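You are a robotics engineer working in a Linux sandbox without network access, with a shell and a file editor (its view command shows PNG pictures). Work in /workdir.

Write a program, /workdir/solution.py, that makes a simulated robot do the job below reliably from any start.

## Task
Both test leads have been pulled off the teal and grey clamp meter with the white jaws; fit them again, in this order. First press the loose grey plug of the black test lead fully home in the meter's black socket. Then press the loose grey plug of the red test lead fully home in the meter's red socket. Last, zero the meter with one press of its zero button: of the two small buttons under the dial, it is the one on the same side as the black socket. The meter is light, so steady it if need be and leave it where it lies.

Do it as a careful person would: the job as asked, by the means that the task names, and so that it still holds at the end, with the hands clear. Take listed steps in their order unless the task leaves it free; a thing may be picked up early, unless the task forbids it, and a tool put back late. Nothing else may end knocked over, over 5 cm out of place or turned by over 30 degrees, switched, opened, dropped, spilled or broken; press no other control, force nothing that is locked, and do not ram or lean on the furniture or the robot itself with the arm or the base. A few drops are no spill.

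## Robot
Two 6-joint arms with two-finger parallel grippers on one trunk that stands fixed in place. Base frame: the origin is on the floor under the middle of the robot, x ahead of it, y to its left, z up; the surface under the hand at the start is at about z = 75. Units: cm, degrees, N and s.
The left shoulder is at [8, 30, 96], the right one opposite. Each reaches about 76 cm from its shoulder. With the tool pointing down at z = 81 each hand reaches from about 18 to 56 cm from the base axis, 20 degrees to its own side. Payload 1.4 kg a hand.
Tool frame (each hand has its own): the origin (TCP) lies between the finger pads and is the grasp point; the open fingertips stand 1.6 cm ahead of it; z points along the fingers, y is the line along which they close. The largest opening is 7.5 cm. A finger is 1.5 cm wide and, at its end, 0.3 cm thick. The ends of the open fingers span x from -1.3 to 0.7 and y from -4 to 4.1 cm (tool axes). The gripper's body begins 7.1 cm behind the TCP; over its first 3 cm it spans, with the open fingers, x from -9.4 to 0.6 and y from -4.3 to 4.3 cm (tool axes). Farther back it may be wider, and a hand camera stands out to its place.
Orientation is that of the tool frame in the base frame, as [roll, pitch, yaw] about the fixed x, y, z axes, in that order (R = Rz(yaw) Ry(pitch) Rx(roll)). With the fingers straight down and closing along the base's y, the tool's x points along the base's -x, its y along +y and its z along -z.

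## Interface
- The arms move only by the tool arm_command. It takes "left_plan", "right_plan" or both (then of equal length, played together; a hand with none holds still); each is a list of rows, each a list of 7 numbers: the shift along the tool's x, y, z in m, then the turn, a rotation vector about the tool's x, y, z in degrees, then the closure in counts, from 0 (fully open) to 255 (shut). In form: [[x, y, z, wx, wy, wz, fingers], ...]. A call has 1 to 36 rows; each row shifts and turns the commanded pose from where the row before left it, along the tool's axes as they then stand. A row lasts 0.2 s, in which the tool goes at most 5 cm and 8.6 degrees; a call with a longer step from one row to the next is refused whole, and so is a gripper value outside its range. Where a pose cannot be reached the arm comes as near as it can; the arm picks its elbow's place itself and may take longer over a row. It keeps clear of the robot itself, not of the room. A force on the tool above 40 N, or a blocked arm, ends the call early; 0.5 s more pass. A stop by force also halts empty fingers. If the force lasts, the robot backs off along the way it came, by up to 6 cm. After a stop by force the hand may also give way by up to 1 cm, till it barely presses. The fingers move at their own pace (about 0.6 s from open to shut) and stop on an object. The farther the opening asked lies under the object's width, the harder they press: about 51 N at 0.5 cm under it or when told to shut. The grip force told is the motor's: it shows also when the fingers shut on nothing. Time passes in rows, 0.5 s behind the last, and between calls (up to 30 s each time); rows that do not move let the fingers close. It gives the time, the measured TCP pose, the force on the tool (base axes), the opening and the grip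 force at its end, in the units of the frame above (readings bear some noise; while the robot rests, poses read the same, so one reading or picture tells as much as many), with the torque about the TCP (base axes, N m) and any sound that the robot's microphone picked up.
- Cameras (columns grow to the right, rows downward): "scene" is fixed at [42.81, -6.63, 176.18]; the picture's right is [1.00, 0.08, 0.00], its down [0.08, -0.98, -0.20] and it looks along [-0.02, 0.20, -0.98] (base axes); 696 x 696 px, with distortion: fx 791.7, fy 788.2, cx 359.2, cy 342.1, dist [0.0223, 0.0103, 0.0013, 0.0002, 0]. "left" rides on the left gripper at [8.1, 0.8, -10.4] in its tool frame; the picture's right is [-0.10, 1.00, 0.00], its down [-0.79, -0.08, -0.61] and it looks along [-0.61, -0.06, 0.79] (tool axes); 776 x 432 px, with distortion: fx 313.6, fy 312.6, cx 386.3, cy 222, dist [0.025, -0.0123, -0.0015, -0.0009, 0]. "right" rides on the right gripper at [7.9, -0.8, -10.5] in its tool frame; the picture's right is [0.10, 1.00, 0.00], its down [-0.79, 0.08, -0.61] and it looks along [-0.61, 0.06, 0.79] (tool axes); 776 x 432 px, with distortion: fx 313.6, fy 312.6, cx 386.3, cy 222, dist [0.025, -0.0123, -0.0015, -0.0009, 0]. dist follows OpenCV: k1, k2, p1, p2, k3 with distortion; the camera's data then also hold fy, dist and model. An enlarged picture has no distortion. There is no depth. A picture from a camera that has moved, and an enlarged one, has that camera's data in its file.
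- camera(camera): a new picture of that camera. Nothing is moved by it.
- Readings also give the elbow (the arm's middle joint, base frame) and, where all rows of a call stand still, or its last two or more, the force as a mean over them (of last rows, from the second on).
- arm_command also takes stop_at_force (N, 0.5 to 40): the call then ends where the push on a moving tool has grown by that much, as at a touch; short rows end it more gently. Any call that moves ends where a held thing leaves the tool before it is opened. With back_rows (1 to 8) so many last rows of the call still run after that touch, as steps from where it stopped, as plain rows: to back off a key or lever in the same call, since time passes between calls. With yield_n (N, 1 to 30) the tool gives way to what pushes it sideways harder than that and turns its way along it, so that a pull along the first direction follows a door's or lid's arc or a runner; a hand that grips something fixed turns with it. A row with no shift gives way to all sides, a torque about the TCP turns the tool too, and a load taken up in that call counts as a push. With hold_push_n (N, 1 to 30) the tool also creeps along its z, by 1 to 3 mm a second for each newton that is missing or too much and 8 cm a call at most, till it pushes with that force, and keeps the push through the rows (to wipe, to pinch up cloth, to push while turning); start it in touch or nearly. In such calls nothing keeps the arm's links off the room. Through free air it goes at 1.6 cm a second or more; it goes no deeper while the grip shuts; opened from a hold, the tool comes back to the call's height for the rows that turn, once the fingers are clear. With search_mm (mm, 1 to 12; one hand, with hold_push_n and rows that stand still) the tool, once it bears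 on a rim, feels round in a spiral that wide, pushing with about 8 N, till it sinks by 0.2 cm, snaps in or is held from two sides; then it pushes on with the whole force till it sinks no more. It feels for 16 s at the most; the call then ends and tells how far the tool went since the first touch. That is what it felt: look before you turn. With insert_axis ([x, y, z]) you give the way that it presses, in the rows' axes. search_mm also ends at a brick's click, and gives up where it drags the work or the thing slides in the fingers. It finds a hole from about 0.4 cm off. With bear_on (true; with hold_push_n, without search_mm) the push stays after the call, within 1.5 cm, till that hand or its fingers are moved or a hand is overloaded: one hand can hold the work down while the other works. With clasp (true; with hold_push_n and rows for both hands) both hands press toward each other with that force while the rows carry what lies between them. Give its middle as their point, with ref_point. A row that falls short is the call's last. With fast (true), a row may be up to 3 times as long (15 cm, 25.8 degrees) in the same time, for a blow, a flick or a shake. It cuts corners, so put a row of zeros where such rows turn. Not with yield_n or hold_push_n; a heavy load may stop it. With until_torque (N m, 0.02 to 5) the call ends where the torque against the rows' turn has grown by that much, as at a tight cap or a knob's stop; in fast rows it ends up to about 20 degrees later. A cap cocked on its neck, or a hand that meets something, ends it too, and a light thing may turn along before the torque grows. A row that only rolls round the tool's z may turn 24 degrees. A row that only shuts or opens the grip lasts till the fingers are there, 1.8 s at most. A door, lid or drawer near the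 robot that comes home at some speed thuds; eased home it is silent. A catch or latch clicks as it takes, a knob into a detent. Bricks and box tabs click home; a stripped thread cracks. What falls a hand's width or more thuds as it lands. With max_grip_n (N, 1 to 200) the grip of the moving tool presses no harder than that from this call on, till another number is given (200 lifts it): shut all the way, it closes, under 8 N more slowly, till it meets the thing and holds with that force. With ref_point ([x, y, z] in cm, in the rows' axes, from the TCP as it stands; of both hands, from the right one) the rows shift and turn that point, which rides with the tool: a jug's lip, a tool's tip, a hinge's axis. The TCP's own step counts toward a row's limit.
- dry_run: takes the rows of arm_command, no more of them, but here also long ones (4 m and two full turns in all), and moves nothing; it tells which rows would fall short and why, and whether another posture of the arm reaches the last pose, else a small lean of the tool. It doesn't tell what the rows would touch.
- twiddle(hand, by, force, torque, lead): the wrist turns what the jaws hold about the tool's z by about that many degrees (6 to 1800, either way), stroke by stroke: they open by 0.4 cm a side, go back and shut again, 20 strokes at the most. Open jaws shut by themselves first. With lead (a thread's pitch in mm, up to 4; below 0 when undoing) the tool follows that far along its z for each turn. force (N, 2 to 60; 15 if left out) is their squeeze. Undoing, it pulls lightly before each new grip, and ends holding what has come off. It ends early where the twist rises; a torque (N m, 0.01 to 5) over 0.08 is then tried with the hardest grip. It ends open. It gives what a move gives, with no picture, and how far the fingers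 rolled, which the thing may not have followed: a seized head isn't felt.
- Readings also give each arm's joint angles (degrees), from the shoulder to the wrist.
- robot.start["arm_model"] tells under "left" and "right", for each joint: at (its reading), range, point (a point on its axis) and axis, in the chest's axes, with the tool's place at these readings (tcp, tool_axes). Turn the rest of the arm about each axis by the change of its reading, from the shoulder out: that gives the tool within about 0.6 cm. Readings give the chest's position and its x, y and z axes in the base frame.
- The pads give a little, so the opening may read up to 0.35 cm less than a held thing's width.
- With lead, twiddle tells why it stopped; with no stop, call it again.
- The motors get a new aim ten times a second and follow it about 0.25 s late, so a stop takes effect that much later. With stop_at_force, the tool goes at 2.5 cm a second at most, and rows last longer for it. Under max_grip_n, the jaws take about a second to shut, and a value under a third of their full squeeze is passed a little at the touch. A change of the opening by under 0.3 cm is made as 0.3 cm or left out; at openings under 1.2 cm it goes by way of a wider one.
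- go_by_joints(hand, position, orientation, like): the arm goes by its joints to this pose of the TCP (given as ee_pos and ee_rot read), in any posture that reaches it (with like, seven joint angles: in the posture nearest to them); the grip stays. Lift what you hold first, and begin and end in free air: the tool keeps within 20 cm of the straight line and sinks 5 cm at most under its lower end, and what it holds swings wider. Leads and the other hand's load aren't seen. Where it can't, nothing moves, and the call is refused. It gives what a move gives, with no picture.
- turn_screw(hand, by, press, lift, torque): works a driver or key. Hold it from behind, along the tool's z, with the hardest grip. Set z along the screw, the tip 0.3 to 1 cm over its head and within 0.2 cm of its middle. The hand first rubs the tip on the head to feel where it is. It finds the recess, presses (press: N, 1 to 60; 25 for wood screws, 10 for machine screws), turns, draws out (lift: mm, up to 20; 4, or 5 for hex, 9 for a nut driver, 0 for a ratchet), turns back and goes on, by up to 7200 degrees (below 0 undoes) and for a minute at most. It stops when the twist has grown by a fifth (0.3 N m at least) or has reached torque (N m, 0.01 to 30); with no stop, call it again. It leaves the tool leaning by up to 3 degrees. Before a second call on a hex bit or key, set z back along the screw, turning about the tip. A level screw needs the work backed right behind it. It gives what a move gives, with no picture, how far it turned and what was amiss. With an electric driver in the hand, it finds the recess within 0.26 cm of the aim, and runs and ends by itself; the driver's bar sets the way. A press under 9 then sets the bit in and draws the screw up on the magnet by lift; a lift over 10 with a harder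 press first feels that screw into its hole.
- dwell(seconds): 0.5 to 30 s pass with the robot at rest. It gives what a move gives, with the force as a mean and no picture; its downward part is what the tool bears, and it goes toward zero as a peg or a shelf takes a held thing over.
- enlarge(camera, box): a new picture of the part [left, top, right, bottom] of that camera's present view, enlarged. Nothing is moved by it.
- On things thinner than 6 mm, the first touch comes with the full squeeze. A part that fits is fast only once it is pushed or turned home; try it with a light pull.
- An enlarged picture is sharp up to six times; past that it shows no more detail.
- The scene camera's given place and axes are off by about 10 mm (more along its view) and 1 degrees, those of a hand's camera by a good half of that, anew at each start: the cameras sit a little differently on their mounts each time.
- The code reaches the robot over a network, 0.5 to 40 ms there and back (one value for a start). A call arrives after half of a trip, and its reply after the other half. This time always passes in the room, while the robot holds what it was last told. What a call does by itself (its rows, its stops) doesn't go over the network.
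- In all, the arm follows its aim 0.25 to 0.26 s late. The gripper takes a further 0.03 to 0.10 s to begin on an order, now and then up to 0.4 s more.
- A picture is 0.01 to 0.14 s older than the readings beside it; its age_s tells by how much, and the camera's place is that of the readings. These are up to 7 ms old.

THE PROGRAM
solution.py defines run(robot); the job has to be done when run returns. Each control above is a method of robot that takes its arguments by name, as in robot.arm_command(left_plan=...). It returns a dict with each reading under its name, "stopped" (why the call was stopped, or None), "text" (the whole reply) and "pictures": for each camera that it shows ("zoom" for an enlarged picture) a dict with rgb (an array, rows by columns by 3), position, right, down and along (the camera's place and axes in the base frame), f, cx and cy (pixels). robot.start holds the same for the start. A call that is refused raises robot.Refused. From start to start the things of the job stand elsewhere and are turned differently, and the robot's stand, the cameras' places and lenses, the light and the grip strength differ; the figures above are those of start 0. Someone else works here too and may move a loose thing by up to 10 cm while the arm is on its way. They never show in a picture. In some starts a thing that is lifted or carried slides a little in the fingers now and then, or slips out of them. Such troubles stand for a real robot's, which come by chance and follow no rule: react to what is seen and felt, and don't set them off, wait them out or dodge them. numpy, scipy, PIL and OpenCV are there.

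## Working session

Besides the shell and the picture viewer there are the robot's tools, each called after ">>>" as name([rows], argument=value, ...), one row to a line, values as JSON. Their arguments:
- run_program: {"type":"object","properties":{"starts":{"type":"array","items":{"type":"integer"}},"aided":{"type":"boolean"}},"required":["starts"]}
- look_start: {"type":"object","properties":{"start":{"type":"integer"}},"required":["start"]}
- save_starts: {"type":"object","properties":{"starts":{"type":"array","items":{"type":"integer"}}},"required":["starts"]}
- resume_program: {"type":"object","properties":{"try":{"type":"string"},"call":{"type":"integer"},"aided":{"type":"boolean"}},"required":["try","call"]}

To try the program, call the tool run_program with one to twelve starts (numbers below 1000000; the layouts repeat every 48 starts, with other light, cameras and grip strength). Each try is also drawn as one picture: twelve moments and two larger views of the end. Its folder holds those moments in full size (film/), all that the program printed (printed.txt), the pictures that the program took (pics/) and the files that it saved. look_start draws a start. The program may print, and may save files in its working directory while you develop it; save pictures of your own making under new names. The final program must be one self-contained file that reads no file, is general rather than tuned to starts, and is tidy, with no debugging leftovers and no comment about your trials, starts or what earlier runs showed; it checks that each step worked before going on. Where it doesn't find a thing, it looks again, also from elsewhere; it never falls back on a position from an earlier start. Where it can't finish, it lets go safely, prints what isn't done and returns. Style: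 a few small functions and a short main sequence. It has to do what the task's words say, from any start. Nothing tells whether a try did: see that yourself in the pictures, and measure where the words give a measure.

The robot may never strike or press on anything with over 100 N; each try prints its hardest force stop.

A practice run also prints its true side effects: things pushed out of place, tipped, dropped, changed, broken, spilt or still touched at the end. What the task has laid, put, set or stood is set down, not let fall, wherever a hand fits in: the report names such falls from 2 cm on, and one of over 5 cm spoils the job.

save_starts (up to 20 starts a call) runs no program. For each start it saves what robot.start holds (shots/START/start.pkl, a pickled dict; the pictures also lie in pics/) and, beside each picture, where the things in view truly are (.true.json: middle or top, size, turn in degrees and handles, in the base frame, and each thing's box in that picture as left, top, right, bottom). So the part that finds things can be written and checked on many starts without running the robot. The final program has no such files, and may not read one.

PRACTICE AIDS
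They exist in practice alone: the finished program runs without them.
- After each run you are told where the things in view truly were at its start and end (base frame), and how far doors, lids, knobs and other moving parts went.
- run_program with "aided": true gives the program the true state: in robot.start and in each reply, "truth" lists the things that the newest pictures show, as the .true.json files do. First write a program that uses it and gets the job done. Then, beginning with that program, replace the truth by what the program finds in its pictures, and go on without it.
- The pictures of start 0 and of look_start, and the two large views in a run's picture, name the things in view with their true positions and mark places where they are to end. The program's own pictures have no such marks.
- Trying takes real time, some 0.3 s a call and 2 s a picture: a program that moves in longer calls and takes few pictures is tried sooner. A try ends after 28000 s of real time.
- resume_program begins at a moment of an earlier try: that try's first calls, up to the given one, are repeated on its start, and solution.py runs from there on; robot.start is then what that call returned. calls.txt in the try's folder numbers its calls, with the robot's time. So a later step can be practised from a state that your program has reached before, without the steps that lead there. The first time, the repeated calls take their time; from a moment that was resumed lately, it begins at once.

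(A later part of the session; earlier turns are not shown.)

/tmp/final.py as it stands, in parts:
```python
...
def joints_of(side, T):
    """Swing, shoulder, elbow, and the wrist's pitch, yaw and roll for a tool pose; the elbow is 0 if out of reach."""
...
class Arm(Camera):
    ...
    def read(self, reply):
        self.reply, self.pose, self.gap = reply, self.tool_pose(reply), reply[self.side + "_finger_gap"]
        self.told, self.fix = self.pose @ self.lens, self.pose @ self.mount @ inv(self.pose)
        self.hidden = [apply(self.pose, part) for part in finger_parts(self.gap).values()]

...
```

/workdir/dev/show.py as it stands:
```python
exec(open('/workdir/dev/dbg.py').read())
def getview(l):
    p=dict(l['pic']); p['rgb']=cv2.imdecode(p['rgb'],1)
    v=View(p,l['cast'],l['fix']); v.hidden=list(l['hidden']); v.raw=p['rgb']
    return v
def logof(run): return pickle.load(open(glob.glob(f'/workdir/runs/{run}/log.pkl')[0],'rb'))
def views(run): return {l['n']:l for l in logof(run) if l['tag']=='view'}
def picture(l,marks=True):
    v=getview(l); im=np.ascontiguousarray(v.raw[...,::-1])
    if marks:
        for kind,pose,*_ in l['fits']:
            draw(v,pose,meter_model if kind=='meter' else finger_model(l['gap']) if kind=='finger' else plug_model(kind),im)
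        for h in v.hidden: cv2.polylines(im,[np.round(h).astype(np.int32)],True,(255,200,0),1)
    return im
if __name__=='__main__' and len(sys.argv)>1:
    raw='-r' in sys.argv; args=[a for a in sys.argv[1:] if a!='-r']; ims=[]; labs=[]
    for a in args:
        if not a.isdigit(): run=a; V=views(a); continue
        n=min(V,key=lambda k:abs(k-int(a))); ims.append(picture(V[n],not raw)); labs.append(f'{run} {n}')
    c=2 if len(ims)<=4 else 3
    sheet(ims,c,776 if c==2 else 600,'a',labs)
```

>>> run_program(starts=[2,17,13,44,27,41,22,28], aided=true)

```text
start 2: the program ran to its end; ended at 57 s after 51 calls; force stops 0; side effects: meter black plug is still touched; picture: runs/011_start2/film.png
truly, at the start (base frame, cm): black meter plug middle [39.1, -2.8, 76.0], turned 10.0 degrees; clamp meter middle [55.7, -4.1, 76.7], turned -120.0 degrees; red meter plug middle [29.9, -10.5, 75.8], turned -127.0 degrees; meter zero button middle [50.7, 0.1, 78.4], slid to -0.0 (shut 0.0, open 0.1); circuit board middle [38.6, -31.6, 78.6], turned 177.0 degrees; board holder middle [38.6, -31.6, 77.9], turned 177.0 degrees; red hook-up wire middle [41.8, -23.6, 78.3]; needle point three middle [39.6, -38.0, 78.8], turned to 0.2 degrees (shut 0.0, open -6.0); needle point two middle [40.9, -38.2, 78.8], turned to 0.2 degrees (shut 0.0, open -6.0); black hook-up wire middle [42.0, -23.6, 78.0]; needle point one middle [41.9, -38.2, 78.8], turned to 0.2 degrees (shut 0.0, open -6.0); blue hook-up wire middle [41.3, -23.4, 78.1]; probe station middle [37.8, -35.5, 76.4], turned 176.0 degrees; orange hook-up wire middle [42.5, -23.8, 77.7]; teal hook-up wire middle [42.8, -23.9, 77.4]; channel one scope probe middle [47.8, -36.4, 78.6], turned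 176.0 degrees
truly, at the end (base frame, cm): black meter plug middle [30.4, 5.8, 80.4], turned 10.0 degrees; clamp meter middle [47.2, 0.2, 76.7], turned -140.0 degrees; red meter plug middle [29.9, -10.5, 75.8], turned -127.0 degrees; meter zero button middle [43.8, 5.8, 78.4], slid to -0.0 (shut 0.0, open 0.1); meter hold button middle [42.2, 4.3, 78.4], slid to -0.0 (shut 0.0, open 0.1); meter dial middle [44.9, 2.8, 78.7], turned to 35.0 degrees (shut 0.0, open 105.0); black meter lead middle [28.6, -7.3, 72.1]; clamp jaw trigger middle [51.5, 0.0, 76.6], turned to -0.0 degrees (shut 0.0, open 18.0); cartridge fuse middle [54.5, 10.0, 75.3], turned -11.0 degrees; cartridge fuse middle [54.5, 15.0, 75.3], turned -11.0 degrees; leather desk pad middle [31.5, 64.8, 75.1], turned 180.0 degrees; debug adapter middle [46.6, -16.3, 76.4], turned -180.0 degrees; black test probe middle [36.0, -21.7, 75.6], turned -85.0 degrees; red test probe middle [33.1, -23.0, 75.6], turned -87.0 degrees; ribbon cable middle [46.4, -18.7, 76.4], turned to -0.1 degrees (shut 0.0, open 80.0); usb stick middle [58.9, 5.9, 75.4], turned -110.0 degrees
truly, parts that move: meter zero button slides from 0 (shut) to 1 (open) mm: -0 at the start, -0 to -0 on the way, -0 at the end; needle point three turns from 0 (shut) to -6 (open) degrees: 0.2 at the start, 0.2 to 0.2 on the way, 0.2 at the end; needle point two turns from 0 (shut) to -6 (open) degrees: 0.2 at the start, 0.2 to 0.2 on the way, 0.2 at the end; needle point one turns from 0 (shut) to -6 (open) degrees: 0.2 at the start, 0.2 to 0.2 on the way, 0.2 at the end; probe needle seven slides from 0 (shut) to 12 (open) mm: 0 at the start, 0 to 0 on the way, 0 at the end; probe needle six slides from 0 (shut) to 12 (open) mm: 0 at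 the start, 0 to 0 on the way, 0 at the end; needle post seven turns from 0 (shut) to 25 (open) degrees: 0 at the start, 0 to 0 on the way, 0 at the end; probe needle five slides from 0 (shut) to 12 (open) mm: 0 at the start, 0 to 0 on the way, 0 at the end

start 17: the program ran to its end; ended at 52 s after 51 calls; force stops 0; side effects: meter red plug is still touched; picture: runs/011_start17/film.png
truly, at the start (base frame, cm): black meter plug middle [30.6, -7.8, 76.4], turned -19.0 degrees; clamp meter middle [59.0, -9.5, 76.7], turned -108.0 degrees; red meter plug middle [40.6, -12.1, 75.6], turned 60.0 degrees; meter zero button middle [53.3, -6.5, 78.4], slid to -0.0 (shut 0.0, open 0.1); blue hook-up wire middle [46.3, -28.4, 78.1]; red hook-up wire middle [46.8, -28.6, 78.3]; circuit board middle [43.6, -36.6, 78.6], turned 177.0 degrees; black hook-up wire middle [47.0, -28.6, 78.0]; board holder middle [43.6, -36.6, 77.9], turned 177.0 degrees; red test probe middle [38.1, -28.0, 75.6], turned -87.0 degrees; orange hook-up wire middle [47.5, -28.8, 77.7]; black test probe middle [41.0, -26.7, 75.6], turned -85.0 degrees; teal hook-up wire middle [47.8, -28.9, 77.4]; probe station middle [42.8, -40.5, 76.4], turned 176.0 degrees; needle point three middle [44.6, -43.0, 78.8], turned to 0.2 degrees (shut 0.0, open -6.0); ribbon cable middle [52.2, -27.6, 77.0], turned to 0.2 degrees (shut 0.0, open 80.0)
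truly, at the end (base frame, cm): black meter plug middle [26.6, -1.2, 72.3], turned -13.0 degrees; clamp meter middle [50.8, -7.9, 76.6], turned -121.0 degrees; red meter plug middle [30.0, -3.7, 80.5], turned 60.0 degrees; meter zero button middle [45.9, -3.7, 78.4], slid to -0.0 (shut 0.0, open 0.1); meter hold button middle [44.7, -5.5, 78.4], slid to -0.0 (shut 0.0, open 0.1); meter dial middle [47.9, -6.2, 78.7], turned to 35.0 degrees (shut 0.0, open 105.0); red meter lead middle [29.0, -12.2, 63.7]; black meter lead middle [30.4, -21.4, 69.4]; red test probe middle [38.1, -28.0, 75.6], turned -87.0 degrees; black test probe middle [41.0, -26.7, 75.6], turned -85.0 degrees; leather desk pad middle [36.5, 59.8, 75.1], turned 180.0 degrees; clamp jaw trigger middle [55.0, -6.8, 76.6], turned to -0.0 degrees (shut 0.0, open 18.0); debug adapter middle [51.6, -21.3, 76.4], turned -180.0 degrees; blue hook-up wire middle [46.3, -28.4, 78.1]; red hook-up wire middle [46.8, -28.6, 78.3]; ribbon cable middle [51.4, -23.7, 76.4], turned to -0.1 degrees (shut 0.0, open 80.0)
truly, parts that move: meter zero button slides from 0 (shut) to 1 (open) mm: -0 at the start, -0 to -0 on the way, -0 at the end; needle point three turns from 0 (shut) to -6 (open) degrees: 0.2 at the start, 0.2 to 0.2 on the way, 0.2 at the end; ribbon cable turns from 0 (shut) to 80 (open) degrees: 0.2 at the start, -0.1 to 0.2 on the way, -0.1 at the end; probe needle seven slides from 0 (shut) to 12 (open) mm: 0 at the start, 0 to 0 on the way, 0 at the end; needle post seven turns from 0 (shut) to 25 (open) degrees: 0 at the start, 0 to 0 on the way, 0 at the end; probe needle six slides from 0 (shut) to 12 (open) mm: 0 at the start, 0 to 0 on the way, 0 at the end; needle post six turns from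 0 (shut) to 25 (open) degrees: 0 at the start, 0 to 0 on the way, 0 at the end; probe needle five slides from 0 (shut) to 12 (open) mm: 0 at the start, 0 to 0 on the way, 0 at the end

start 13: the program ran to its end; ended at 55 s after 51 calls; force stops 0; side effects: meter black plug is still touched; picture: runs/011_start13/film.png
truly, at the start (base frame, cm): black meter plug middle [36.6, 13.2, 76.3], turned -11.0 degrees; clamp meter middle [52.1, 18.0, 76.7], turned -1.0 degrees; red meter plug middle [37.3, 2.3, 75.5], turned 37.0 degrees; meter zero button middle [50.9, 11.6, 78.5], slid to -0.0 (shut 0.0, open 0.1); needle post seven middle [43.1, -35.4, 78.7], turned to 0.0 degrees (shut 0.0, open 25.0); needle post six middle [44.5, -35.5, 78.7], turned to 0.0 degrees (shut 0.0, open 25.0); needle post five middle [45.9, -35.5, 78.7], turned to 0.0 degrees (shut 0.0, open 25.0); probe needle four middle [47.2, -35.4, 78.9], slid to 0.0 (shut 0.0, open 1.2); probe needle seven middle [41.8, -39.1, 78.9], slid to 0.0 (shut 0.0, open 1.2); needle post four middle [47.4, -35.7, 78.7], turned to 0.0 degrees (shut 0.0, open 25.0); probe needle six middle [43.3, -39.5, 79.0], slid to 0.0 (shut 0.0, open 1.2); circuit board middle [48.6, -26.6, 78.6], turned 177.0 degrees; probe station middle [47.8, -30.5, 76.4], turned 176.0 degrees; needle point three middle [49.6, -33.0, 78.8], turned to 0.2 degrees (shut 0.0, open -6.0); probe needle five middle [44.2, -39.4, 78.9], slid to 0.0 (shut 0.0, open 1.2); board holder middle [48.6, -26.6, 77.9], turned 177.0 degrees
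truly, at the end (base frame, cm): black meter plug middle [41.7, -6.1, 77.4], turned -12.0 degrees; clamp meter middle [49.5, 11.7, 76.7], turned 9.0 degrees; red meter plug middle [37.4, 2.0, 75.5], turned 25.0 degrees; meter zero button middle [49.4, 5.2, 78.5], slid to -0.0 (shut 0.0, open 0.1); black meter lead middle [37.9, -5.9, 69.9]; black test probe middle [46.0, -16.7, 75.6], turned -85.0 degrees; red test probe middle [43.1, -18.0, 75.6], turned -87.0 degrees; blue hook-up wire middle [51.3, -18.4, 78.1]; meter hold button middle [51.6, 5.5, 78.5], slid to -0.0 (shut 0.0, open 0.1); red hook-up wire middle [51.8, -18.6, 78.3]; black hook-up wire middle [52.0, -18.6, 78.0]; debug adapter middle [56.6, -11.3, 76.4], turned -180.0 degrees; orange hook-up wire middle [52.5, -18.8, 77.7]; meter dial middle [50.0, 8.3, 78.7], turned to 35.0 degrees (shut 0.0, open 105.0); teal hook-up wire middle [52.8, -18.9, 77.4]; ribbon cable middle [56.4, -13.7, 76.4], turned to -0.1 degrees (shut 0.0, open 80.0)
truly, parts that move: meter zero button slides from 0 (shut) to 1 (open) mm: -0 at the start, -0 to -0 on the way, -0 at the end; needle post seven turns from 0 (shut) to 25 (open) degrees: 0 at the start, 0 to 0 on the way, 0 at the end; needle post six turns from 0 (shut) to 25 (open) degrees: 0 at the start, 0 to 0 on the way, 0 at the end; needle post five turns from 0 (shut) to 25 (open) degrees: 0 at the start, 0 to 0 on the way, 0 at the end; probe needle four slides from 0 (shut) to 12 (open) mm: 0 at the start, 0 to 0 on the way, 0 at the end; probe needle seven slides from 0 (shut) to 12 (open) mm: 0 at the start, 0 to 0 on the way, 0 at the end; needle post four turns from 0 (shut) to 25 (open) degrees: 0 at the start, 0 to 0 on the way, 0 at the end; probe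 needle six slides from 0 (shut) to 12 (open) mm: 0 at the start, 0 to 0 on the way, 0 at the end

start 44: the program ran to its end; ended at 54 s after 51 calls; force stops 0; side effects: none; picture: runs/011_start44/film.png
truly, at the start (base frame, cm): black meter plug middle [41.5, 6.8, 76.4], turned -70.0 degrees; clamp meter middle [56.9, 2.4, 76.7], turned -2.0 degrees; red meter plug middle [45.7, -8.1, 75.7], turned -114.0 degrees; meter zero button middle [55.6, -3.9, 78.5], slid to -0.0 (shut 0.0, open 0.1); red test probe middle [43.1, -28.0, 75.6], turned -87.0 degrees; black test probe middle [46.0, -26.7, 75.6], turned -85.0 degrees; circuit board middle [48.6, -36.6, 78.6], turned 177.0 degrees; board holder middle [48.6, -36.6, 77.9], turned 177.0 degrees; blue hook-up wire middle [51.3, -28.4, 78.1]; red hook-up wire middle [51.8, -28.6, 78.3]; black hook-up wire middle [52.0, -28.6, 78.0]; orange hook-up wire middle [52.5, -28.8, 77.7]; teal hook-up wire middle [52.8, -28.9, 77.4]; probe station middle [47.8, -40.5, 76.4], turned 176.0 degrees; needle post seven middle [43.1, -45.4, 78.7], turned to 0.0 degrees (shut 0.0, open 25.0); needle post six middle [44.5, -45.5, 78.7], turned to 0.0 degrees (shut 0.0, open 25.0)
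truly, at the end (base frame, cm): black meter plug middle [41.5, 6.8, 76.4], turned -70.0 degrees; clamp meter middle [56.9, 2.4, 76.7], turned -2.0 degrees; red meter plug middle [45.7, -8.1, 75.7], turned -114.0 degrees; meter zero button middle [55.6, -3.9, 78.5], slid to -0.0 (shut 0.0, open 0.1); probe needle seven middle [41.8, -49.1, 78.9], slid to 0.0 (shut 0.0, open 1.2); needle post seven middle [43.1, -45.4, 78.7], turned to 0.0 degrees (shut 0.0, open 25.0); probe needle six middle [43.3, -49.5, 79.0], slid to 0.0 (shut 0.0, open 1.2); needle post six middle [44.5, -45.5, 78.7], turned to 0.0 degrees (shut 0.0, open 25.0); probe needle five middle [44.2, -49.4, 78.9], slid to 0.0 (shut 0.0, open 1.2); clamp jaw trigger middle [53.8, 5.6, 76.6], turned to -0.0 degrees (shut 0.0, open 18.0); needle post five middle [45.9, -45.5, 78.7], turned to 0.0 degrees (shut 0.0, open 25.0); probe needle four middle [47.2, -45.4, 78.9], slid to 0.0 (shut 0.0, open 1.2); needle post four middle [47.4, -45.7, 78.7], turned to 0.0 degrees (shut 0.0, open 25.0); probe needle three middle [47.0, -50.6, 79.0], slid to 0.0 (shut 0.0, open 0.4); test lead clip middle [48.6, -51.4, 79.7], turned 176.0 degrees; needle post three middle [48.9, -45.8, 78.7], turned to 0.0 degrees (shut 0.0, open 25.0)
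truly, parts that move: meter zero button slides from 0 (shut) to 1 (open) mm: -0 at the start, -0 to -0 on the way, -0 at the end; needle post seven turns from 0 (shut) to 25 (open) degrees: 0 at the start, 0 to 0 on the way, 0 at the end; needle post six turns from 0 (shut) to 25 (open) degrees: 0 at the start, 0 to 0 on the way, 0 at the end; probe needle seven slides from 0 (shut) to 12 (open) mm: 0 at the start, 0 to 0 on the way, 0 at the end; probe needle six slides from 0 (shut) to 12 (open) mm: 0 at the start, 0 to 0 on the way, 0 at the end; probe needle five slides from 0 (shut) to 12 (open) mm: 0 at the start, 0 to 0 on the way, 0 at the end; needle post five turns from 0 (shut) to 25 (open) degrees: 0 at the start, 0 to 0 on the way, 0 at the end; probe needle four slides from 0 (shut) to 12 (open) mm: 0 at the start, 0 to 0 on the way, 0 at the end

start 27: the program ran to its end; ended at 56 s after 51 calls; force stops 0; side effects: meter black plug is still touched; picture: runs/011_start27/film.png
truly, at the start (base frame, cm): black meter plug middle [39.8, 6.1, 76.3], turned 60.0 degrees; clamp meter middle [42.3, 22.7, 76.8], turned 61.0 degrees; red meter plug middle [30.9, 2.7, 75.6], turned -170.0 degrees; meter zero button middle [47.5, 18.6, 78.4], slid to -0.0 (shut 0.0, open 0.1); needle post six middle [39.5, -35.5, 78.7], turned to 0.0 degrees (shut 0.0, open 25.0); needle point three middle [44.6, -33.0, 78.8], turned to 0.2 degrees (shut 0.0, open -6.0); probe needle four middle [42.2, -35.4, 78.9], slid to 0.0 (shut 0.0, open 1.2); needle post seven middle [38.1, -35.4, 78.7], turned to 0.0 degrees (shut 0.0, open 25.0); needle post five middle [40.9, -35.5, 78.7], turned to 0.0 degrees (shut 0.0, open 25.0); circuit board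 middle [43.6, -26.6, 78.6], turned 177.0 degrees; needle post four middle [42.4, -35.7, 78.7], turned to 0.0 degrees (shut 0.0, open 25.0); board holder middle [43.6, -26.6, 77.9], turned 177.0 degrees; probe station middle [42.8, -30.5, 76.4], turned 176.0 degrees; needle point two middle [45.9, -33.2, 78.8], turned to 0.2 degrees (shut 0.0, open -6.0); needle post three middle [43.9, -35.8, 78.7], turned to 0.0 degrees (shut 0.0, open 25.0); needle point one middle [46.9, -33.2, 78.8], turned to 0.2 degrees (shut 0.0, open -6.0)
truly, at the end (base frame, cm): black meter plug middle [52.6, 10.6, 77.9], turned 62.0 degrees; clamp meter middle [44.3, 22.1, 76.8], turned 78.0 degrees; red meter plug middle [30.9, 2.7, 75.6], turned -170.0 degrees; meter zero button middle [50.4, 19.7, 78.4], slid to -0.0 (shut 0.0, open 0.1); cartridge fuse middle [59.5, 15.0, 75.3], turned -11.0 degrees; usb stick middle [63.9, 10.9, 75.4], turned -110.0 degrees; meter hold button middle [50.9, 21.9, 78.3], slid to -0.0 (shut 0.0, open 0.1); meter dial middle [47.7, 21.4, 78.7], turned to 35.0 degrees (shut 0.0, open 105.0); cartridge fuse middle [59.5, 20.0, 75.3], turned -11.0 degrees; clamp jaw trigger middle [40.7, 19.6, 77.0], turned to -0.0 degrees (shut 0.0, open 18.0); rechargeable battery middle [70.0, 14.5, 76.0], turned 90.0 degrees; battery tray middle [70.0, 17.5, 75.4], turned -180.0 degrees; rechargeable battery middle [70.0, 18.5, 76.0], turned 90.0 degrees; probe needle seven middle [36.8, -39.1, 78.9], slid to 0.0 (shut 0.0, open 1.2); rechargeable battery middle [70.0, 20.5, 76.0], turned 90.0 degrees; probe needle six middle [38.3, -39.5, 79.0], slid to 0.0 (shut 0.0, open 1.2)
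truly, parts that move: meter zero button slides from 0 (shut) to 1 (open) mm: -0 at the start, -0 to -0 on the way, -0 at the end; needle post six turns from 0 (shut) to 25 (open) degrees: 0 at the start, 0 to 0 on the way, 0 at the end; needle point three turns from 0 (shut) to -6 (open) degrees: 0.2 at the start, 0.2 to 0.2 on the way, 0.2 at the end; probe needle four slides from 0 (shut) to 12 (open) mm: 0 at the start, 0 to 0 on the way, 0 at the end; needle post seven turns from 0 (shut) to 25 (open) degrees: 0 at the start, 0 to 0 on the way, 0 at the end; needle post five turns from 0 (shut) to 25 (open) degrees: 0 at the start, 0 to 0 on the way, 0 at the end; needle post four turns from 0 (shut) to 25 (open) degrees: 0 at the start, 0 to 0 on the way, 0 at the end; needle point two turns from 0 (shut) to -6 (open) degrees: 0.2 at the start, 0.2 to 0.2 on the way, 0.2 at the end

start 41: the program ran to its end; ended at 61 s after 52 calls; force stops 0; side effects: meter black plug is still touched; picture: runs/011_start41/film.png
truly, at the start (base frame, cm): black meter plug middle [49.8, 5.1, 76.4], turned -157.0 degrees; clamp meter middle [47.4, -4.4, 76.5], turned 88.0 degrees; red meter plug middle [35.2, -13.0, 75.7], turned 152.0 degrees; meter zero button middle [53.8, -5.7, 78.1], slid to -0.0 (shut 0.0, open 0.1); circuit board middle [43.6, -31.6, 78.6], turned 177.0 degrees; board holder middle [43.6, -31.6, 77.9], turned 177.0 degrees; probe station middle [42.8, -35.5, 76.4], turned 176.0 degrees; needle point three middle [44.6, -38.0, 78.8], turned to 0.2 degrees (shut 0.0, open -6.0); needle point two middle [45.9, -38.2, 78.8], turned to 0.2 degrees (shut 0.0, open -6.0); probe needle four middle [42.2, -40.4, 78.9], slid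 to 0.0 (shut 0.0, open 1.2); red hook-up wire middle [46.8, -23.6, 78.3]; needle post six middle [39.5, -40.5, 78.7], turned to 0.0 degrees (shut 0.0, open 25.0); needle post seven middle [38.1, -40.4, 78.7], turned to 0.0 degrees (shut 0.0, open 25.0); needle post five middle [40.9, -40.5, 78.7], turned to 0.0 degrees (shut 0.0, open 25.0); blue hook-up wire middle [46.3, -23.4, 78.1]; needle point one middle [46.9, -38.2, 78.8], turned to 0.2 degrees (shut 0.0, open -6.0)
truly, at the end (base frame, cm): black meter plug middle [60.8, 1.2, 78.1], turned -155.0 degrees; clamp meter middle [53.6, -3.9, 76.5], turned 66.0 degrees; red meter plug middle [34.2, -11.9, 75.7], turned 157.0 degrees; meter zero button middle [59.0, -7.5, 78.1], slid to -0.0 (shut 0.0, open 0.1); usb stick middle [63.9, 5.9, 75.4], turned -110.0 degrees; meter hold button middle [59.9, -5.5, 78.1], slid to -0.0 (shut 0.0, open 0.1); meter dial middle [56.7, -5.3, 78.5], turned to 35.0 degrees (shut 0.0, open 105.0); cartridge fuse middle [59.5, 10.0, 75.3], turned -11.0 degrees; rechargeable battery middle [70.0, 9.5, 76.0], turned 90.0 degrees; cartridge fuse middle [59.5, 15.0, 75.3], turned -11.0 degrees; clamp jaw trigger middle [49.5, -5.6, 76.5], turned to -0.0 degrees (shut 0.0, open 18.0); battery tray middle [70.0, 12.5, 75.4], turned -180.0 degrees; rechargeable battery middle [70.0, 13.5, 76.0], turned 90.0 degrees; rechargeable battery middle [70.0, 15.5, 76.0], turned 90.0 degrees; small usb plug middle [62.1, -17.7, 76.0], turned -73.0 degrees; debug adapter middle [51.6, -16.3, 76.4], turned -180.0 degrees
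truly, parts that move: meter zero button slides from 0 (shut) to 1 (open) mm: -0 at the start, -0 to -0 on the way, -0 at the end; needle point three turns from 0 (shut) to -6 (open) degrees: 0.2 at the start, 0.2 to 0.2 on the way, 0.2 at the end; needle point two turns from 0 (shut) to -6 (open) degrees: 0.2 at the start, 0.2 to 0.2 on the way, 0.2 at the end; probe needle four slides from 0 (shut) to 12 (open) mm: 0 at the start, 0 to 0 on the way, 0 at the end; needle post six turns from 0 (shut) to 25 (open) degrees: 0 at the start, 0 to 0 on the way, 0 at the end; needle post seven turns from 0 (shut) to 25 (open) degrees: 0 at the start, 0 to 0 on the way, 0 at the end; needle post five turns from 0 (shut) to 25 (open) degrees: 0 at the start, 0 to 0 on the way, 0 at the end; needle point one turns from 0 (shut) to -6 (open) degrees: 0.2 at the start, 0.2 to 0.2 on the way, 0.2 at the end

start 22: the program ran to its end; ended at 62 s after 55 calls; force stops 0; side effects: meter red plug is still touched; picture: runs/011_start22/film.png
truly, at the start (base frame, cm): black meter plug middle [28.8, 22.1, 76.3], turned 158.0 degrees; clamp meter middle [43.0, 15.6, 76.7], turned -21.0 degrees; red meter plug middle [43.6, -4.6, 75.6], turned 76.0 degrees; meter zero button middle [39.6, 10.0, 78.5], slid to -0.0 (shut 0.0, open 0.1); needle point three middle [39.6, -33.0, 78.8], turned to 0.2 degrees (shut 0.0, open -6.0); needle point two middle [40.9, -33.2, 78.8], turned to 0.2 degrees (shut 0.0, open -6.0); needle point one middle [41.9, -33.2, 78.8], turned to 0.2 degrees (shut 0.0, open -6.0); circuit board middle [38.6, -26.6, 78.6], turned 177.0 degrees; probe needle four middle [37.2, -35.4, 78.9], slid to 0.0 (shut 0.0, open 1.2); board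 holder middle [38.6, -26.6, 77.9], turned 177.0 degrees; needle post three middle [38.9, -35.8, 78.7], turned to 0.0 degrees (shut 0.0, open 25.0); needle post four middle [37.4, -35.7, 78.7], turned to 0.0 degrees (shut 0.0, open 25.0); probe station middle [37.8, -30.5, 76.4], turned 176.0 degrees; needle post two middle [40.4, -36.0, 78.7], turned to 0.1 degrees (shut 0.0, open 25.0); needle post five middle [35.9, -35.5, 78.7], turned to 0.0 degrees (shut 0.0, open 25.0); needle post one middle [41.8, -36.2, 78.7], turned to 0.0 degrees (shut 0.0, open 9.0)
truly, at the end (base frame, cm): clamp meter middle [42.6, 13.3, 76.7], turned -36.0 degrees; red meter plug middle [32.7, -11.1, 80.2], turned 77.0 degrees; meter zero button middle [38.0, 8.7, 78.5], slid to -0.0 (shut 0.0, open 0.1); black test probe middle [36.0, -16.7, 75.6], turned -85.0 degrees; red test probe middle [33.1, -18.0, 75.6], turned -87.0 degrees; blue hook-up wire middle [41.3, -18.4, 78.1]; red hook-up wire middle [41.8, -18.6, 78.3]; black hook-up wire middle [42.0, -18.6, 78.0]; orange hook-up wire middle [42.5, -18.8, 77.7]; teal hook-up wire middle [42.8, -18.9, 77.4]; debug adapter middle [46.6, -11.3, 76.4], turned -180.0 degrees; circuit board middle [38.6, -26.6, 78.6], turned 177.0 degrees; board holder middle [38.6, -26.6, 77.9], turned 177.0 degrees; ribbon cable middle [47.2, -17.6, 77.0], turned to 0.2 degrees (shut 0.0, open 80.0); probe needle seven middle [31.8, -39.1, 78.9], slid to 0.0 (shut 0.0, open 1.2); probe needle six middle [33.3, -39.5, 79.0], slid to 0.0 (shut 0.0, open 1.2)
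truly, parts that move: meter zero button slides from 0 (shut) to 1 (open) mm: -0 at the start, -0 to -0 on the way, -0 at the end; needle point three turns from 0 (shut) to -6 (open) degrees: 0.2 at the start, 0.2 to 0.2 on the way, 0.2 at the end; needle point two turns from 0 (shut) to -6 (open) degrees: 0.2 at the start, 0.2 to 0.2 on the way, 0.2 at the end; needle point one turns from 0 (shut) to -6 (open) degrees: 0.2 at the start, 0.2 to 0.2 on the way, 0.2 at the end; probe needle four slides from 0 (shut) to 12 (open) mm: 0 at the start, 0 to 0 on the way, 0 at the end; needle post three turns from 0 (shut) to 25 (open) degrees: 0 at the start, 0 to 0 on the way, 0 at the end; needle post four turns from 0 (shut) to 25 (open) degrees: 0 at the start, 0 to 0 on the way, 0 at the end; needle post two turns from 0 (shut) to 25 (open) degrees: 0.1 at the start, 0.1 to 0.1 on the way, 0.1 at the end

start 28: the program ran to its end; ended at 50 s after 42 calls; force stops 0; side effects: meter red plug is still touched; picture: runs/011_start28/film.png
truly, at the start (base frame, cm): black meter plug middle [25.5, -10.1, 75.7], turned 155.0 degrees; clamp meter middle [32.5, -0.5, 76.9], turned 92.0 degrees; red meter plug middle [34.7, -17.2, 75.6], turned 83.0 degrees; meter zero button middle [39.0, -1.3, 78.5], slid to -0.0 (shut 0.0, open 0.1); red hook-up wire middle [41.8, -28.6, 78.3]; blue hook-up wire middle [41.3, -28.4, 78.1]; black hook-up wire middle [42.0, -28.6, 78.0]; orange hook-up wire middle [42.5, -28.8, 77.7]; teal hook-up wire middle [42.8, -28.9, 77.4]; circuit board middle [38.6, -36.6, 78.6], turned 177.0 degrees; board holder middle [38.6, -36.6, 77.9], turned 177.0 degrees; ribbon cable middle [47.2, -27.6, 77.0], turned to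 0.1 degrees (shut 0.0, open 80.0); black test probe middle [36.0, -26.7, 75.6], turned -85.0 degrees; ribbon cable middle [46.4, -25.4, 76.6], turned to -0.0 degrees (shut 0.0, open 80.0); red test probe middle [33.1, -28.0, 75.6], turned -87.0 degrees; ribbon cable middle [49.7, -29.2, 77.2], turned to -0.1 degrees (shut 0.0, open 80.0)
truly, at the end (base frame, cm): black meter plug middle [25.5, -10.1, 75.7], turned 155.0 degrees; clamp meter middle [32.4, -0.5, 76.9], turned 92.0 degrees; red meter plug middle [55.9, -10.3, 79.1], turned 81.0 degrees; meter zero button middle [38.9, -1.3, 78.5], slid to -0.0 (shut 0.0, open 0.1); small usb plug middle [57.1, -22.7, 76.0], turned -73.0 degrees; debug adapter middle [46.6, -21.3, 76.4], turned -180.0 degrees; usb stick middle [58.9, 0.9, 75.4], turned -110.0 degrees; ribbon cable middle [46.4, -23.7, 76.4], turned to -0.1 degrees (shut 0.0, open 80.0); debug programmer middle [58.5, -27.2, 76.3], turned -73.0 degrees; ribbon cable middle [46.4, -25.4, 76.6], turned to -0.0 degrees (shut 0.0, open 80.0); cartridge fuse middle [54.5, 5.0, 75.3], turned -11.0 degrees; ribbon cable middle [47.2, -27.6, 77.0], turned to 0.1 degrees (shut 0.0, open 80.0); ribbon cable middle [49.7, -29.2, 77.2], turned to -0.1 degrees (shut 0.0, open 80.0); braided usb cable middle [68.1, -24.4, 75.5]; rechargeable battery middle [65.0, 4.5, 76.0], turned 90.0 degrees; meter hold button middle [38.8, 0.9, 78.5], slid to -0.0 (shut 0.0, open 0.1)
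truly, parts that move: meter zero button slides from 0 (shut) to 1 (open) mm: -0 at the start, -0 to -0 on the way, -0 at the end; ribbon cable turns from 0 (shut) to 80 (open) degrees: 0.1 at the start, 0.1 to 0.1 on the way, 0.1 at the end; ribbon cable turns from 0 (shut) to 80 (open) degrees: -0 at the start, -0 to -0 on the way, -0 at the end; ribbon cable turns from 0 (shut) to 80 (open) degrees: -0.1 at the start, -0.1 to -0.1 on the way, -0.1 at the end; probe needle seven slides from 0 (shut) to 12 (open) mm: 0 at the start, 0 to 0 on the way, 0 at the end; needle post seven turns from 0 (shut) to 25 (open) degrees: 0 at the start, 0 to 0 on the way, 0 at the end; probe needle six slides from 0 (shut) to 12 (open) mm: 0 at the start, 0 to 0 on the way, 0 at the end; needle post six turns from 0 (shut) to 25 (open) degrees: 0 at the start, 0 to 0 on the way, 0 at the end
't']=rep.get('time_s',_S['t']); _S['reply']=rep
           ~~~~~~~~~~~~^^
Refused: row 1 steps farther than a row can; nothing moved
```

```bash
cd /workdir; for s in 2 17 13 27 41 22 28 44; do echo == $s; grep "TRUTH" runs/011_start$s/log.txt | cut -c17- | tr -d '\n' | sed 's/  */ /g; s/\[(\[/(/g; s/)\]/) /g'; echo; grep "APPROACH" runs/011_start$s/log.txt; grep "gap" runs/011_start$s/log.txt | sed -n '12p' | cut -c1-120; done; for s in 2 13 41 27; do grep STEP runs/011_start$s/log.txt | cut -c11-; done
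```

```text
== 2
start (55.7, -4.1, 76.7], -120.0, 2) lifted (55.5, -4.1, 76.7], -119.0, 2) [-1.67 1.83] (54.0, -3.6, 76.7], -123.0, 2) [-3.35 3.67] (52.1, -2.8, 76.7], -127.0, 2) [-5.02 5.5 ] (50.4, -2.0, 76.7], -130.0, 2) [-6.69 7.33] (48.3, -0.9, 76.7], -133.0, 2) [-8.37 9.16] (47.4, -0.2, 76.7], -137.0, 2) up (47.2, 0.0, 76.9], -137.0, 4) 
 20  25.7 APPROACH right [37.28 -1.57 75.13] z[0.32 0.08 0.94] h35 cost 2.0 flip 0 tilt 30 right 0
 35  44.6   move r 3 [30.88  4.72 79.51] lag [-0.2   0.57  0.36] F [ 2.2 -0.2 -1.2] gap 0.99 lee29
== 17
start (59.0, -9.5, 76.7], -108.0, 1) lifted (59.0, -9.5, 76.7], -108.0, 2) [-1.91 1.66] (57.7, -9.5, 76.7], -109.0, 2) [-3.81 3.32] (56.4, -9.3, 76.7], -113.0, 2) [-5.72 4.98] (54.7, -9.0, 76.7], -117.0, 2) [-7.63 6.64] (52.9, -8.5, 76.7], -120.0, 2) [-9.53 8.3 ] (51.6, -8.2, 76.7], -122.0, 1) up (50.8, -8.0, 76.7], -121.0, 2) 
 20  23.7 APPROACH right [ 38.25 -13.2   75.27] z[0.19 0.01 0.98] h29 cost 1.2 flip 0 tilt 20 right 0
 35  41.0   move r 3 [31.54 -7.32 78.67] lag [-0.76  0.75  0.51] F [ 5.6  0.7 -2. ] gap 0.97 lee39
== 13
start (52.1, 18.0, 76.7], -1.0, 2) lifted (52.1, 18.0, 76.7], -1.0, 2) [ 1.46 -4.9 ] (52.1, 18.0, 76.7], -1.0, 2) [ 2.92 -9.79] (52.1, 18.0, 76.7], -1.0, 2) [ 4.37 -14.69] (50.9, 16.4, 76.7], 4.0, 2) [ 5.83 -19.59] (50.1, 14.3, 76.7], 8.0, 2) [ 7.29 -24.49] (49.8, 13.2, 76.7], 10.0, 2) up (49.7, 13.0, 76.7], 10.0, 2) 
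 20  23.4 APPROACH left [34.98 11.84 75.19] z[0.11 0.02 0.99] h13 cost 0.8 flip 0 tilt 20 right 0
 35  42.7   move l 6 [40.8  -5.57 79.71] lag [-0.1  -1.59 -0.05] F [-8.1 13.5  0.3] gap 0.98 lee10
== 27
start (42.3, 22.7, 76.8], 61.0, 3) lifted (42.3, 22.7, 76.8], 61.0, 3) [3.14 0.7 ] (42.3, 22.7, 76.8], 61.0, 3) [6.27 1.4 ] (42.3, 22.7, 76.8], 61.0, 3) [9.41 2.1 ] (42.3, 22.7, 76.8], 61.0, 3) [12.55 2.8 ] (42.3, 22.8, 76.8], 61.0, 5) [15.69 3.5 ] (44.4, 21.7, 76.8], 70.0, 5) up (44.4, 21.6, 76.8], 70.0, 4) 
 20  25.5 APPROACH left [39.23  4.68 75.17] z[0.08 0.1  0.99] h82 cost 1.1 flip 1 tilt 15 right 0
 35  43.8   move l 4 [50.98  8.95 79.25] lag [ 1.42 -0.67  0.07] F [-10.5   4.5  -0.5] gap 1.0 lee7
== 41
start (47.4, -4.4, 76.5], 88.0, 0) lifted (47.4, -4.4, 76.5], 88.0, 0) [ 2.99 -0.86] (47.4, -4.4, 76.5], 88.0, 0) [ 5.99 -1.71] (49.0, -3.8, 76.5], 81.0, 0) [ 8.98 -2.57] (51.0, -3.6, 76.5], 74.0, 0) [11.98 -3.43] (52.9, -3.8, 76.5], 68.0, 0) [14.97 -4.28] (53.2, -3.8, 76.5], 67.0, 0) up (53.2, -3.8, 76.5], 67.0, 0) 
 21  29.8 APPROACH right [50.01  7.92 76.36] z[-0.05 -0.08  1.  ] h-137 cost 2.4 flip 1 tilt 35 right 0
 36  49.2   move r 4 [59.92  3.92 80.14] lag [ 1.06 -0.3   0.34] F [-13.5  -5.9  -1.1] gap 0.98 lee6
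== 22
start (43.0, 15.6, 76.7], -21.0, 2) lifted (43.0, 15.6, 76.7], -21.0, 2) [-2.3 -1.51] (43.0, 15.6, 76.7], -21.0, 2) [-4.6 -3.01] (43.0, 15.6, 76.7], -21.0, 2) [-6.9 -4.52] (43.0, 15.6, 76.7], -21.0, 2) [-9.2 -6.02] (43.0, 15.5, 76.7], -22.0, 2) [-11.5 -7.53] (43.0, 14.3, 76.7], -29.0, 2) up (42.8, 13.9, 76.7], -32.0, 2) 
 20  26.1 APPROACH left [42.27 -7.69 75.6 ] z[0.08 0.04 1.  ] h46 cost 2.0 flip 0 tilt 10 right 10
 35  47.4   move l 3 [37.37 -9.75 78.33] lag [ 0.   -0.34  0.77] F [ 5.1 -4.1 -1.3] gap 0.97 lee17
== 28
start (32.5, -0.5, 76.9], 92.0, 0) lifted (32.5, -0.5, 76.9], 92.0, 0) [6.05 1.94] (32.5, -0.5, 76.9], 92.0, 0) [12.11 3.87] (32.5, -0.5, 76.9], 92.0, 0) [18.16 5.81] (32.4, -0.5, 76.9], 92.0, 0) [24.22 7.75] (32.4, -0.5, 76.9], 92.0, 0) [30.27 9.69] (32.4, -0.5, 76.9], 92.0, 0) up (32.4, -0.5, 76.9], 92.0, 0) 
 20  23.9 APPROACH right [ 33.14 -18.82  75.12] z[0.07 0.1  0.99] h52 cost 1.4 flip 0 tilt 15 right 0
 35  45.0   move r 7 [ 54.35 -11.6   79.19] lag [ 2.96  0.58 -0.23] F [1.3 1.4 0.2] gap 0.97 lee-6
== 44
start (56.9, 2.4, 76.7], -2.0, 2) lifted (56.9, 2.4, 76.7], -2.0, 2) [-1.47 -0.31] (56.9, 2.4, 76.7], -2.0, 2) [-2.94 -0.62] (56.9, 2.4, 76.7], -2.0, 2) [-4.4 -0.93] (56.9, 2.4, 76.7], -2.0, 2) [-5.87 -1.24] (56.9, 2.4, 76.7], -2.0, 2) [-7.34 -1.55] (56.9, 2.4, 76.7], -2.0, 2) up (56.9, 2.4, 76.7], -2.0, 2) 
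 20  23.1 APPROACH left [38.05 10.92 75.07] z[ 0.04 -0.02  1.  ] h-45 cost 3.9 flip 0 tilt 45 right 0
 35  42.5   move l 2 [31.77 10.84 79.21] lag [ 0.05 -0.15  0.11] F [ 5.1 -1.2 -3.3] gap 0.0 lee11
STEP 1 [ 0.07 -0.04  0.31  0.36  0.05  0.  ]
STEP 2 [ 0.3   0.28  0.17  0.26  0.46 -0.  ]
STEP 3 [0.53 0.21 0.62 0.73 0.53 0.  ]
STEP 4 [0.52 0.19 0.81 1.03 0.47 0.  ]
STEP 5 [0.83 0.33 0.93 1.18 0.75 0.  ]
STEP 6 [ 0.87  0.62  0.96  1.18  0.69 -0.  ]
STEP 7 [0.96 0.63 1.07 1.17 0.77 0.  ]
STEP 8 [1.23 0.68 1.01 1.21 0.89 0.  ]
STEP 9 [1.34 0.75 1.22 1.62 0.84 0.  ]
STEP 10 [1.47 0.9  1.18 1.57 1.04 0.  ]
STEP 1 [  0.19 -12.77  29.91  14.9    0.48   0.  ]
STEP 2 [  0.18 -12.76  30.31  15.6    0.53   0.  ]
STEP 3 [  0.29 -13.02  31.29  16.44   0.71   0.  ]
STEP 4 [  0.32 -13.06  30.68  15.87   0.98   0.  ]
STEP 5 [  0.31 -13.01  30.5   15.78   0.89   0.  ]
STEP 6 [  0.35 -13.01  30.56  16.15   0.95   0.  ]
STEP 7 [  0.57 -13.01  30.66  16.27   1.53   0.  ]
STEP 8 [  0.71 -12.98  31.25  16.81   1.48   0.  ]
STEP 9 [  0.75 -12.97  30.99  16.53   1.7    0.  ]
STEP 10 [  0.81 -12.86  30.79  16.57   1.66   0.  ]
STEP 1 [ 0.13 -7.18 18.27  8.93  0.02  0.  ]
STEP 2 [ 0.11 -4.71 17.42  7.06  0.05  0.  ]
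STEP 3 [ 0.18 -5.85 18.96  8.31  0.18  0.  ]
STEP 4 [ 0.31 -6.14 18.43  7.81  0.18  0.  ]
STEP 5 [ 0.38 -5.95 18.31  7.87  0.16  0.  ]
STEP 6 [ 0.57 -5.92 18.36  7.98  0.79  0.  ]
STEP 7 [ 0.62 -6.05 18.7   8.17  0.76  0.  ]
STEP 8 [ 0.78 -6.11 18.87  8.51  0.86  0.  ]
STEP 9 [ 0.89 -5.99 17.8   7.79  1.    0.  ]
STEP 10 [ 0.94 -6.04 18.11  8.06  1.03  0.  ]
STEP 1 [  0.01 -12.8   24.8   16.76   0.58   0.  ]
STEP 2 [  0.05 -11.95  25.01  15.25   0.59   0.  ]
STEP 3 [  0.21 -11.85  24.29  14.91   0.62   0.  ]
STEP 4 [  0.37 -11.16  23.66  14.35   0.68   0.  ]
STEP 5 [  0.52 -11.19  23.83  14.57   0.66   0.  ]
STEP 6 [  0.65 -10.69  23.11  14.06   0.94   0.  ]
STEP 7 [  0.72 -10.78  23.33  14.37   0.9    0.  ]
STEP 8 [  0.9  -10.61  23.23  14.43   1.21   0.  ]
STEP 9 [  0.98 -10.73  23.71  14.96   1.17   0.  ]
STEP 10 [  1.04 -10.77  24.73  15.89   1.28   0.  ]
```

```bash
cd /workdir; python - <<'EOF'
exec(open('/workdir/dev/show.py').read().split("if __name__")[0])
for run in ('011_start13','011_start41','011_start27'):
    print(run)
    for l in logof(run):
        if l['tag']=='move' and 35<=l['n']<=44:
            a,p=joints_of(l['side'],l['aim']),joints_of(l['side'],l['pose'])
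            print(l['n'],'aim',a,'q',p,l['aim'][:3,3]-l['pose'][:3,3])
EOF
grep -c STOPPED runs/011*/log.txt | tr '\n' ' '; sed -n 38,44p runs/011_start13/calls.txt; grep -v " search " runs/011_start44/log.txt | awk '$1>=17 && $1<=27' | cut -c1-140; python dev/show.py 011_start44 19 22 24
```

```text
011_start13
35 aim [-46.92  62.61  36.17  61.06  12.65 -59.22] q [-46.24  61.76  37.72  62.3   14.5  -58.96] [-0.1  -1.59 -0.05]
37 aim [-49.27  81.11   0.    79.26  12.9  -61.6 ] q [-47.97  79.98   3.23  79.54  14.59 -60.55] [ 0.73 -3.5   0.71]
39 aim [-49.27  76.95   0.    83.43  12.9  -61.6 ] q [-47.92  80.43   0.    82.39  14.18 -60.4 ] [ 0.88 -3.56  3.7 ]
41 aim [-49.27  76.95   0.    83.43  12.9  -61.6 ] q [-48.37  75.23   7.13  76.83  13.51 -61.08] [ 0.56 -2.24  2.2 ]
42 aim [-49.15  77.07   0.12  83.31  12.78 -61.6 ] q [-48.18  62.46  37.05  61.93  13.04 -60.7 ] [ 0.92 -2.53  3.46]
43 aim [-49.03  77.19   0.24  83.19  12.66 -61.6 ] q [-48.19  62.46  37.45  61.23  12.99 -60.74] [ 0.92 -2.38  3.48]
44 aim [-48.91  77.31   0.36  83.07  12.54 -61.6 ] q [-48.08  62.2   38.42  60.39  12.8  -60.7 ] [ 0.97 -2.38  3.53]
011_start41
36 aim [29.14 70.83 26.7  27.57 11.3  -9.16] q [29.72 69.75 29.02 27.63 11.59 -8.51] [ 1.06 -0.3   0.34]
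38 aim [ 27.    84.1    0.    41.33  12.7  -10.81] q [28.28 82.81  3.35 40.5  12.68 -9.5 ] [ 1.96 -0.74  0.65]
40 aim [ 27.    79.8    0.    45.64  12.7  -10.81] q [28.19 82.86  4.67 43.11 12.65 -9.55] [3.19 0.05 6.05]
42 aim [ 27.    79.8    0.    45.64  12.7  -10.81] q [ 27.82  76.28   8.61  37.47  12.48 -10.4 ] [ 0.76 -0.64  0.2 ]
43 aim [ 27.12  79.92   0.12  45.52  12.58 -10.81] q [ 27.95  69.1   26.88  28.54  12.46 -10.31] [ 1.11 -0.48  1.97]
44 aim [ 27.24  80.04   0.24  45.4   12.46 -10.81] q [ 27.94  71.57  26.03  30.41  12.44 -10.26] [1.9  0.08 4.29]
011_start27
35 aim [-22.4   66.67  29.33  67.74 -22.19  74.11] q [-22.48  65.84  31.17  69.72 -21.64  73.1 ] [ 1.42 -0.67  0.07]
37 aim [-20.46  81.46   0.    83.07 -22.26  76.21] q [-21.08  81.25   0.48  85.53 -21.72  74.61] [ 2.36 -0.43  0.15]
39 aim [-20.46  77.21   0.    87.32 -22.26  76.21] q [-21.1   80.58   0.    85.21 -21.75  75.12] [ 1.85 -0.21  3.37]
41 aim [-20.46  77.21   0.    87.32 -22.26  76.21] q [-21.06  76.73   6.15  83.4  -21.87  75.25] [ 2.24 -0.36  2.63]
42 aim [-20.34  77.33   0.12  87.2  -22.38  76.21] q [-21.06  63.93  30.95  66.64 -22.45  75.97] [0.47 0.55 1.8 ]
43 aim [-20.22  77.45   0.24  87.08 -22.5   76.21] q [-21.01  64.78  31.16  68.14 -22.46  75.95] [1.37 0.24 2.48]
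44 aim [-20.1   77.57   0.36  86.96 -22.62  76.21] q [-20.86  64.88  30.44  68.49 -22.49  76.  ] [1.18 0.25 2.1 ]
runs/011_start13/log.txt:0 runs/011_start17/log.txt:0 runs/011_start2/log.txt:0 runs/011_start22/log.txt:0 runs/011_start27/log.txt:0 runs/011_start28/log.txt:0 runs/011_start41/log.txt:0 runs/011_start44/log.txt:0 38 44.1 s camera
39 45.1 s arm_command
40 45.1 s camera
41 47.5 s arm_command
42 48.2 s arm_command
43 49.0 s arm_command
44 49.7 s arm_command
 17   4.5  fit scene black [41.31  7.65 74.52] z[-0.   -0.01  1.  ] h-46 0.94 164 moved [ 0.64  0.31 -0.48]
 18  23.1   move l 14 [40.87  8.3  83.88] lag [-0.28 -0.03 -0.46] F [1.8 0.2 3.8] gap 2.6 lee32
 19  23.1  fit left finger [43.61  6.19 83.41] z[ 0.49 -0.51 -0.71] h136 0.60 134 moved [ 2.74 -2.11 -0.47]
 19  23.1 mount left [ 2.1  -0.44 -2.75] 0.5972191
 20  23.1  fit left black [38.05 10.92 75.07] z[ 0.04 -0.02  1.  ] h-45 0.98 166 moved [-3.14  3.21  0.06]
 20  23.1 APPROACH left [38.05 10.92 75.07] z[ 0.04 -0.02  1.  ] h-45 cost 3.9 flip 0 tilt 45 right 0
 21  32.4   move l 10 [37.53 11.14 79.76] lag [-0.14  0.29 -0.39] F [ 1.7 -0.7  1.4] gap 2.6 lee22
 22  32.4  fit left black [38.29 11.11 75.04] z[ 0.04 -0.02  1.  ] h-45 0.80 108 moved [ 0.24  0.19 -0.02]
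 22  32.4  ERR [0.37 0.48 0.03] 0.9
 23  34.9   move l 8 [37.8  11.63 79.76] lag [-0.05  0.27 -0.36] F [-0.8 -0.6  1.1] gap 2.6 lee22
 24  34.9  fit left black [38.25 11.11 75.04] z[ 0.04 -0.02  1.  ] h-44 0.75 103 moved [-0.05  0.   -0.01]
 24  34.9  ERR [ 0.05 -0.02  0.02] 0.4
 25  36.4   move l 4 [37.69 11.73 77.42] lag [ 0.01  0.2  -0.3 ] F [-1.8 -0.4  3.5] gap 2.6 lee21
 26  37.8   move l 3 [37.81 11.82 77.42] lag [-0.11  0.11 -0.3 ] F [ 0.1 -0.5  1.8] gap 0.0 lee21
 27  38.7   move l 2 [37.35 12.01 78.9 ] lag [ 0.35 -0.08  0.42] F [-0.6  0.4 -3.2] gap 0.0 lee22
```

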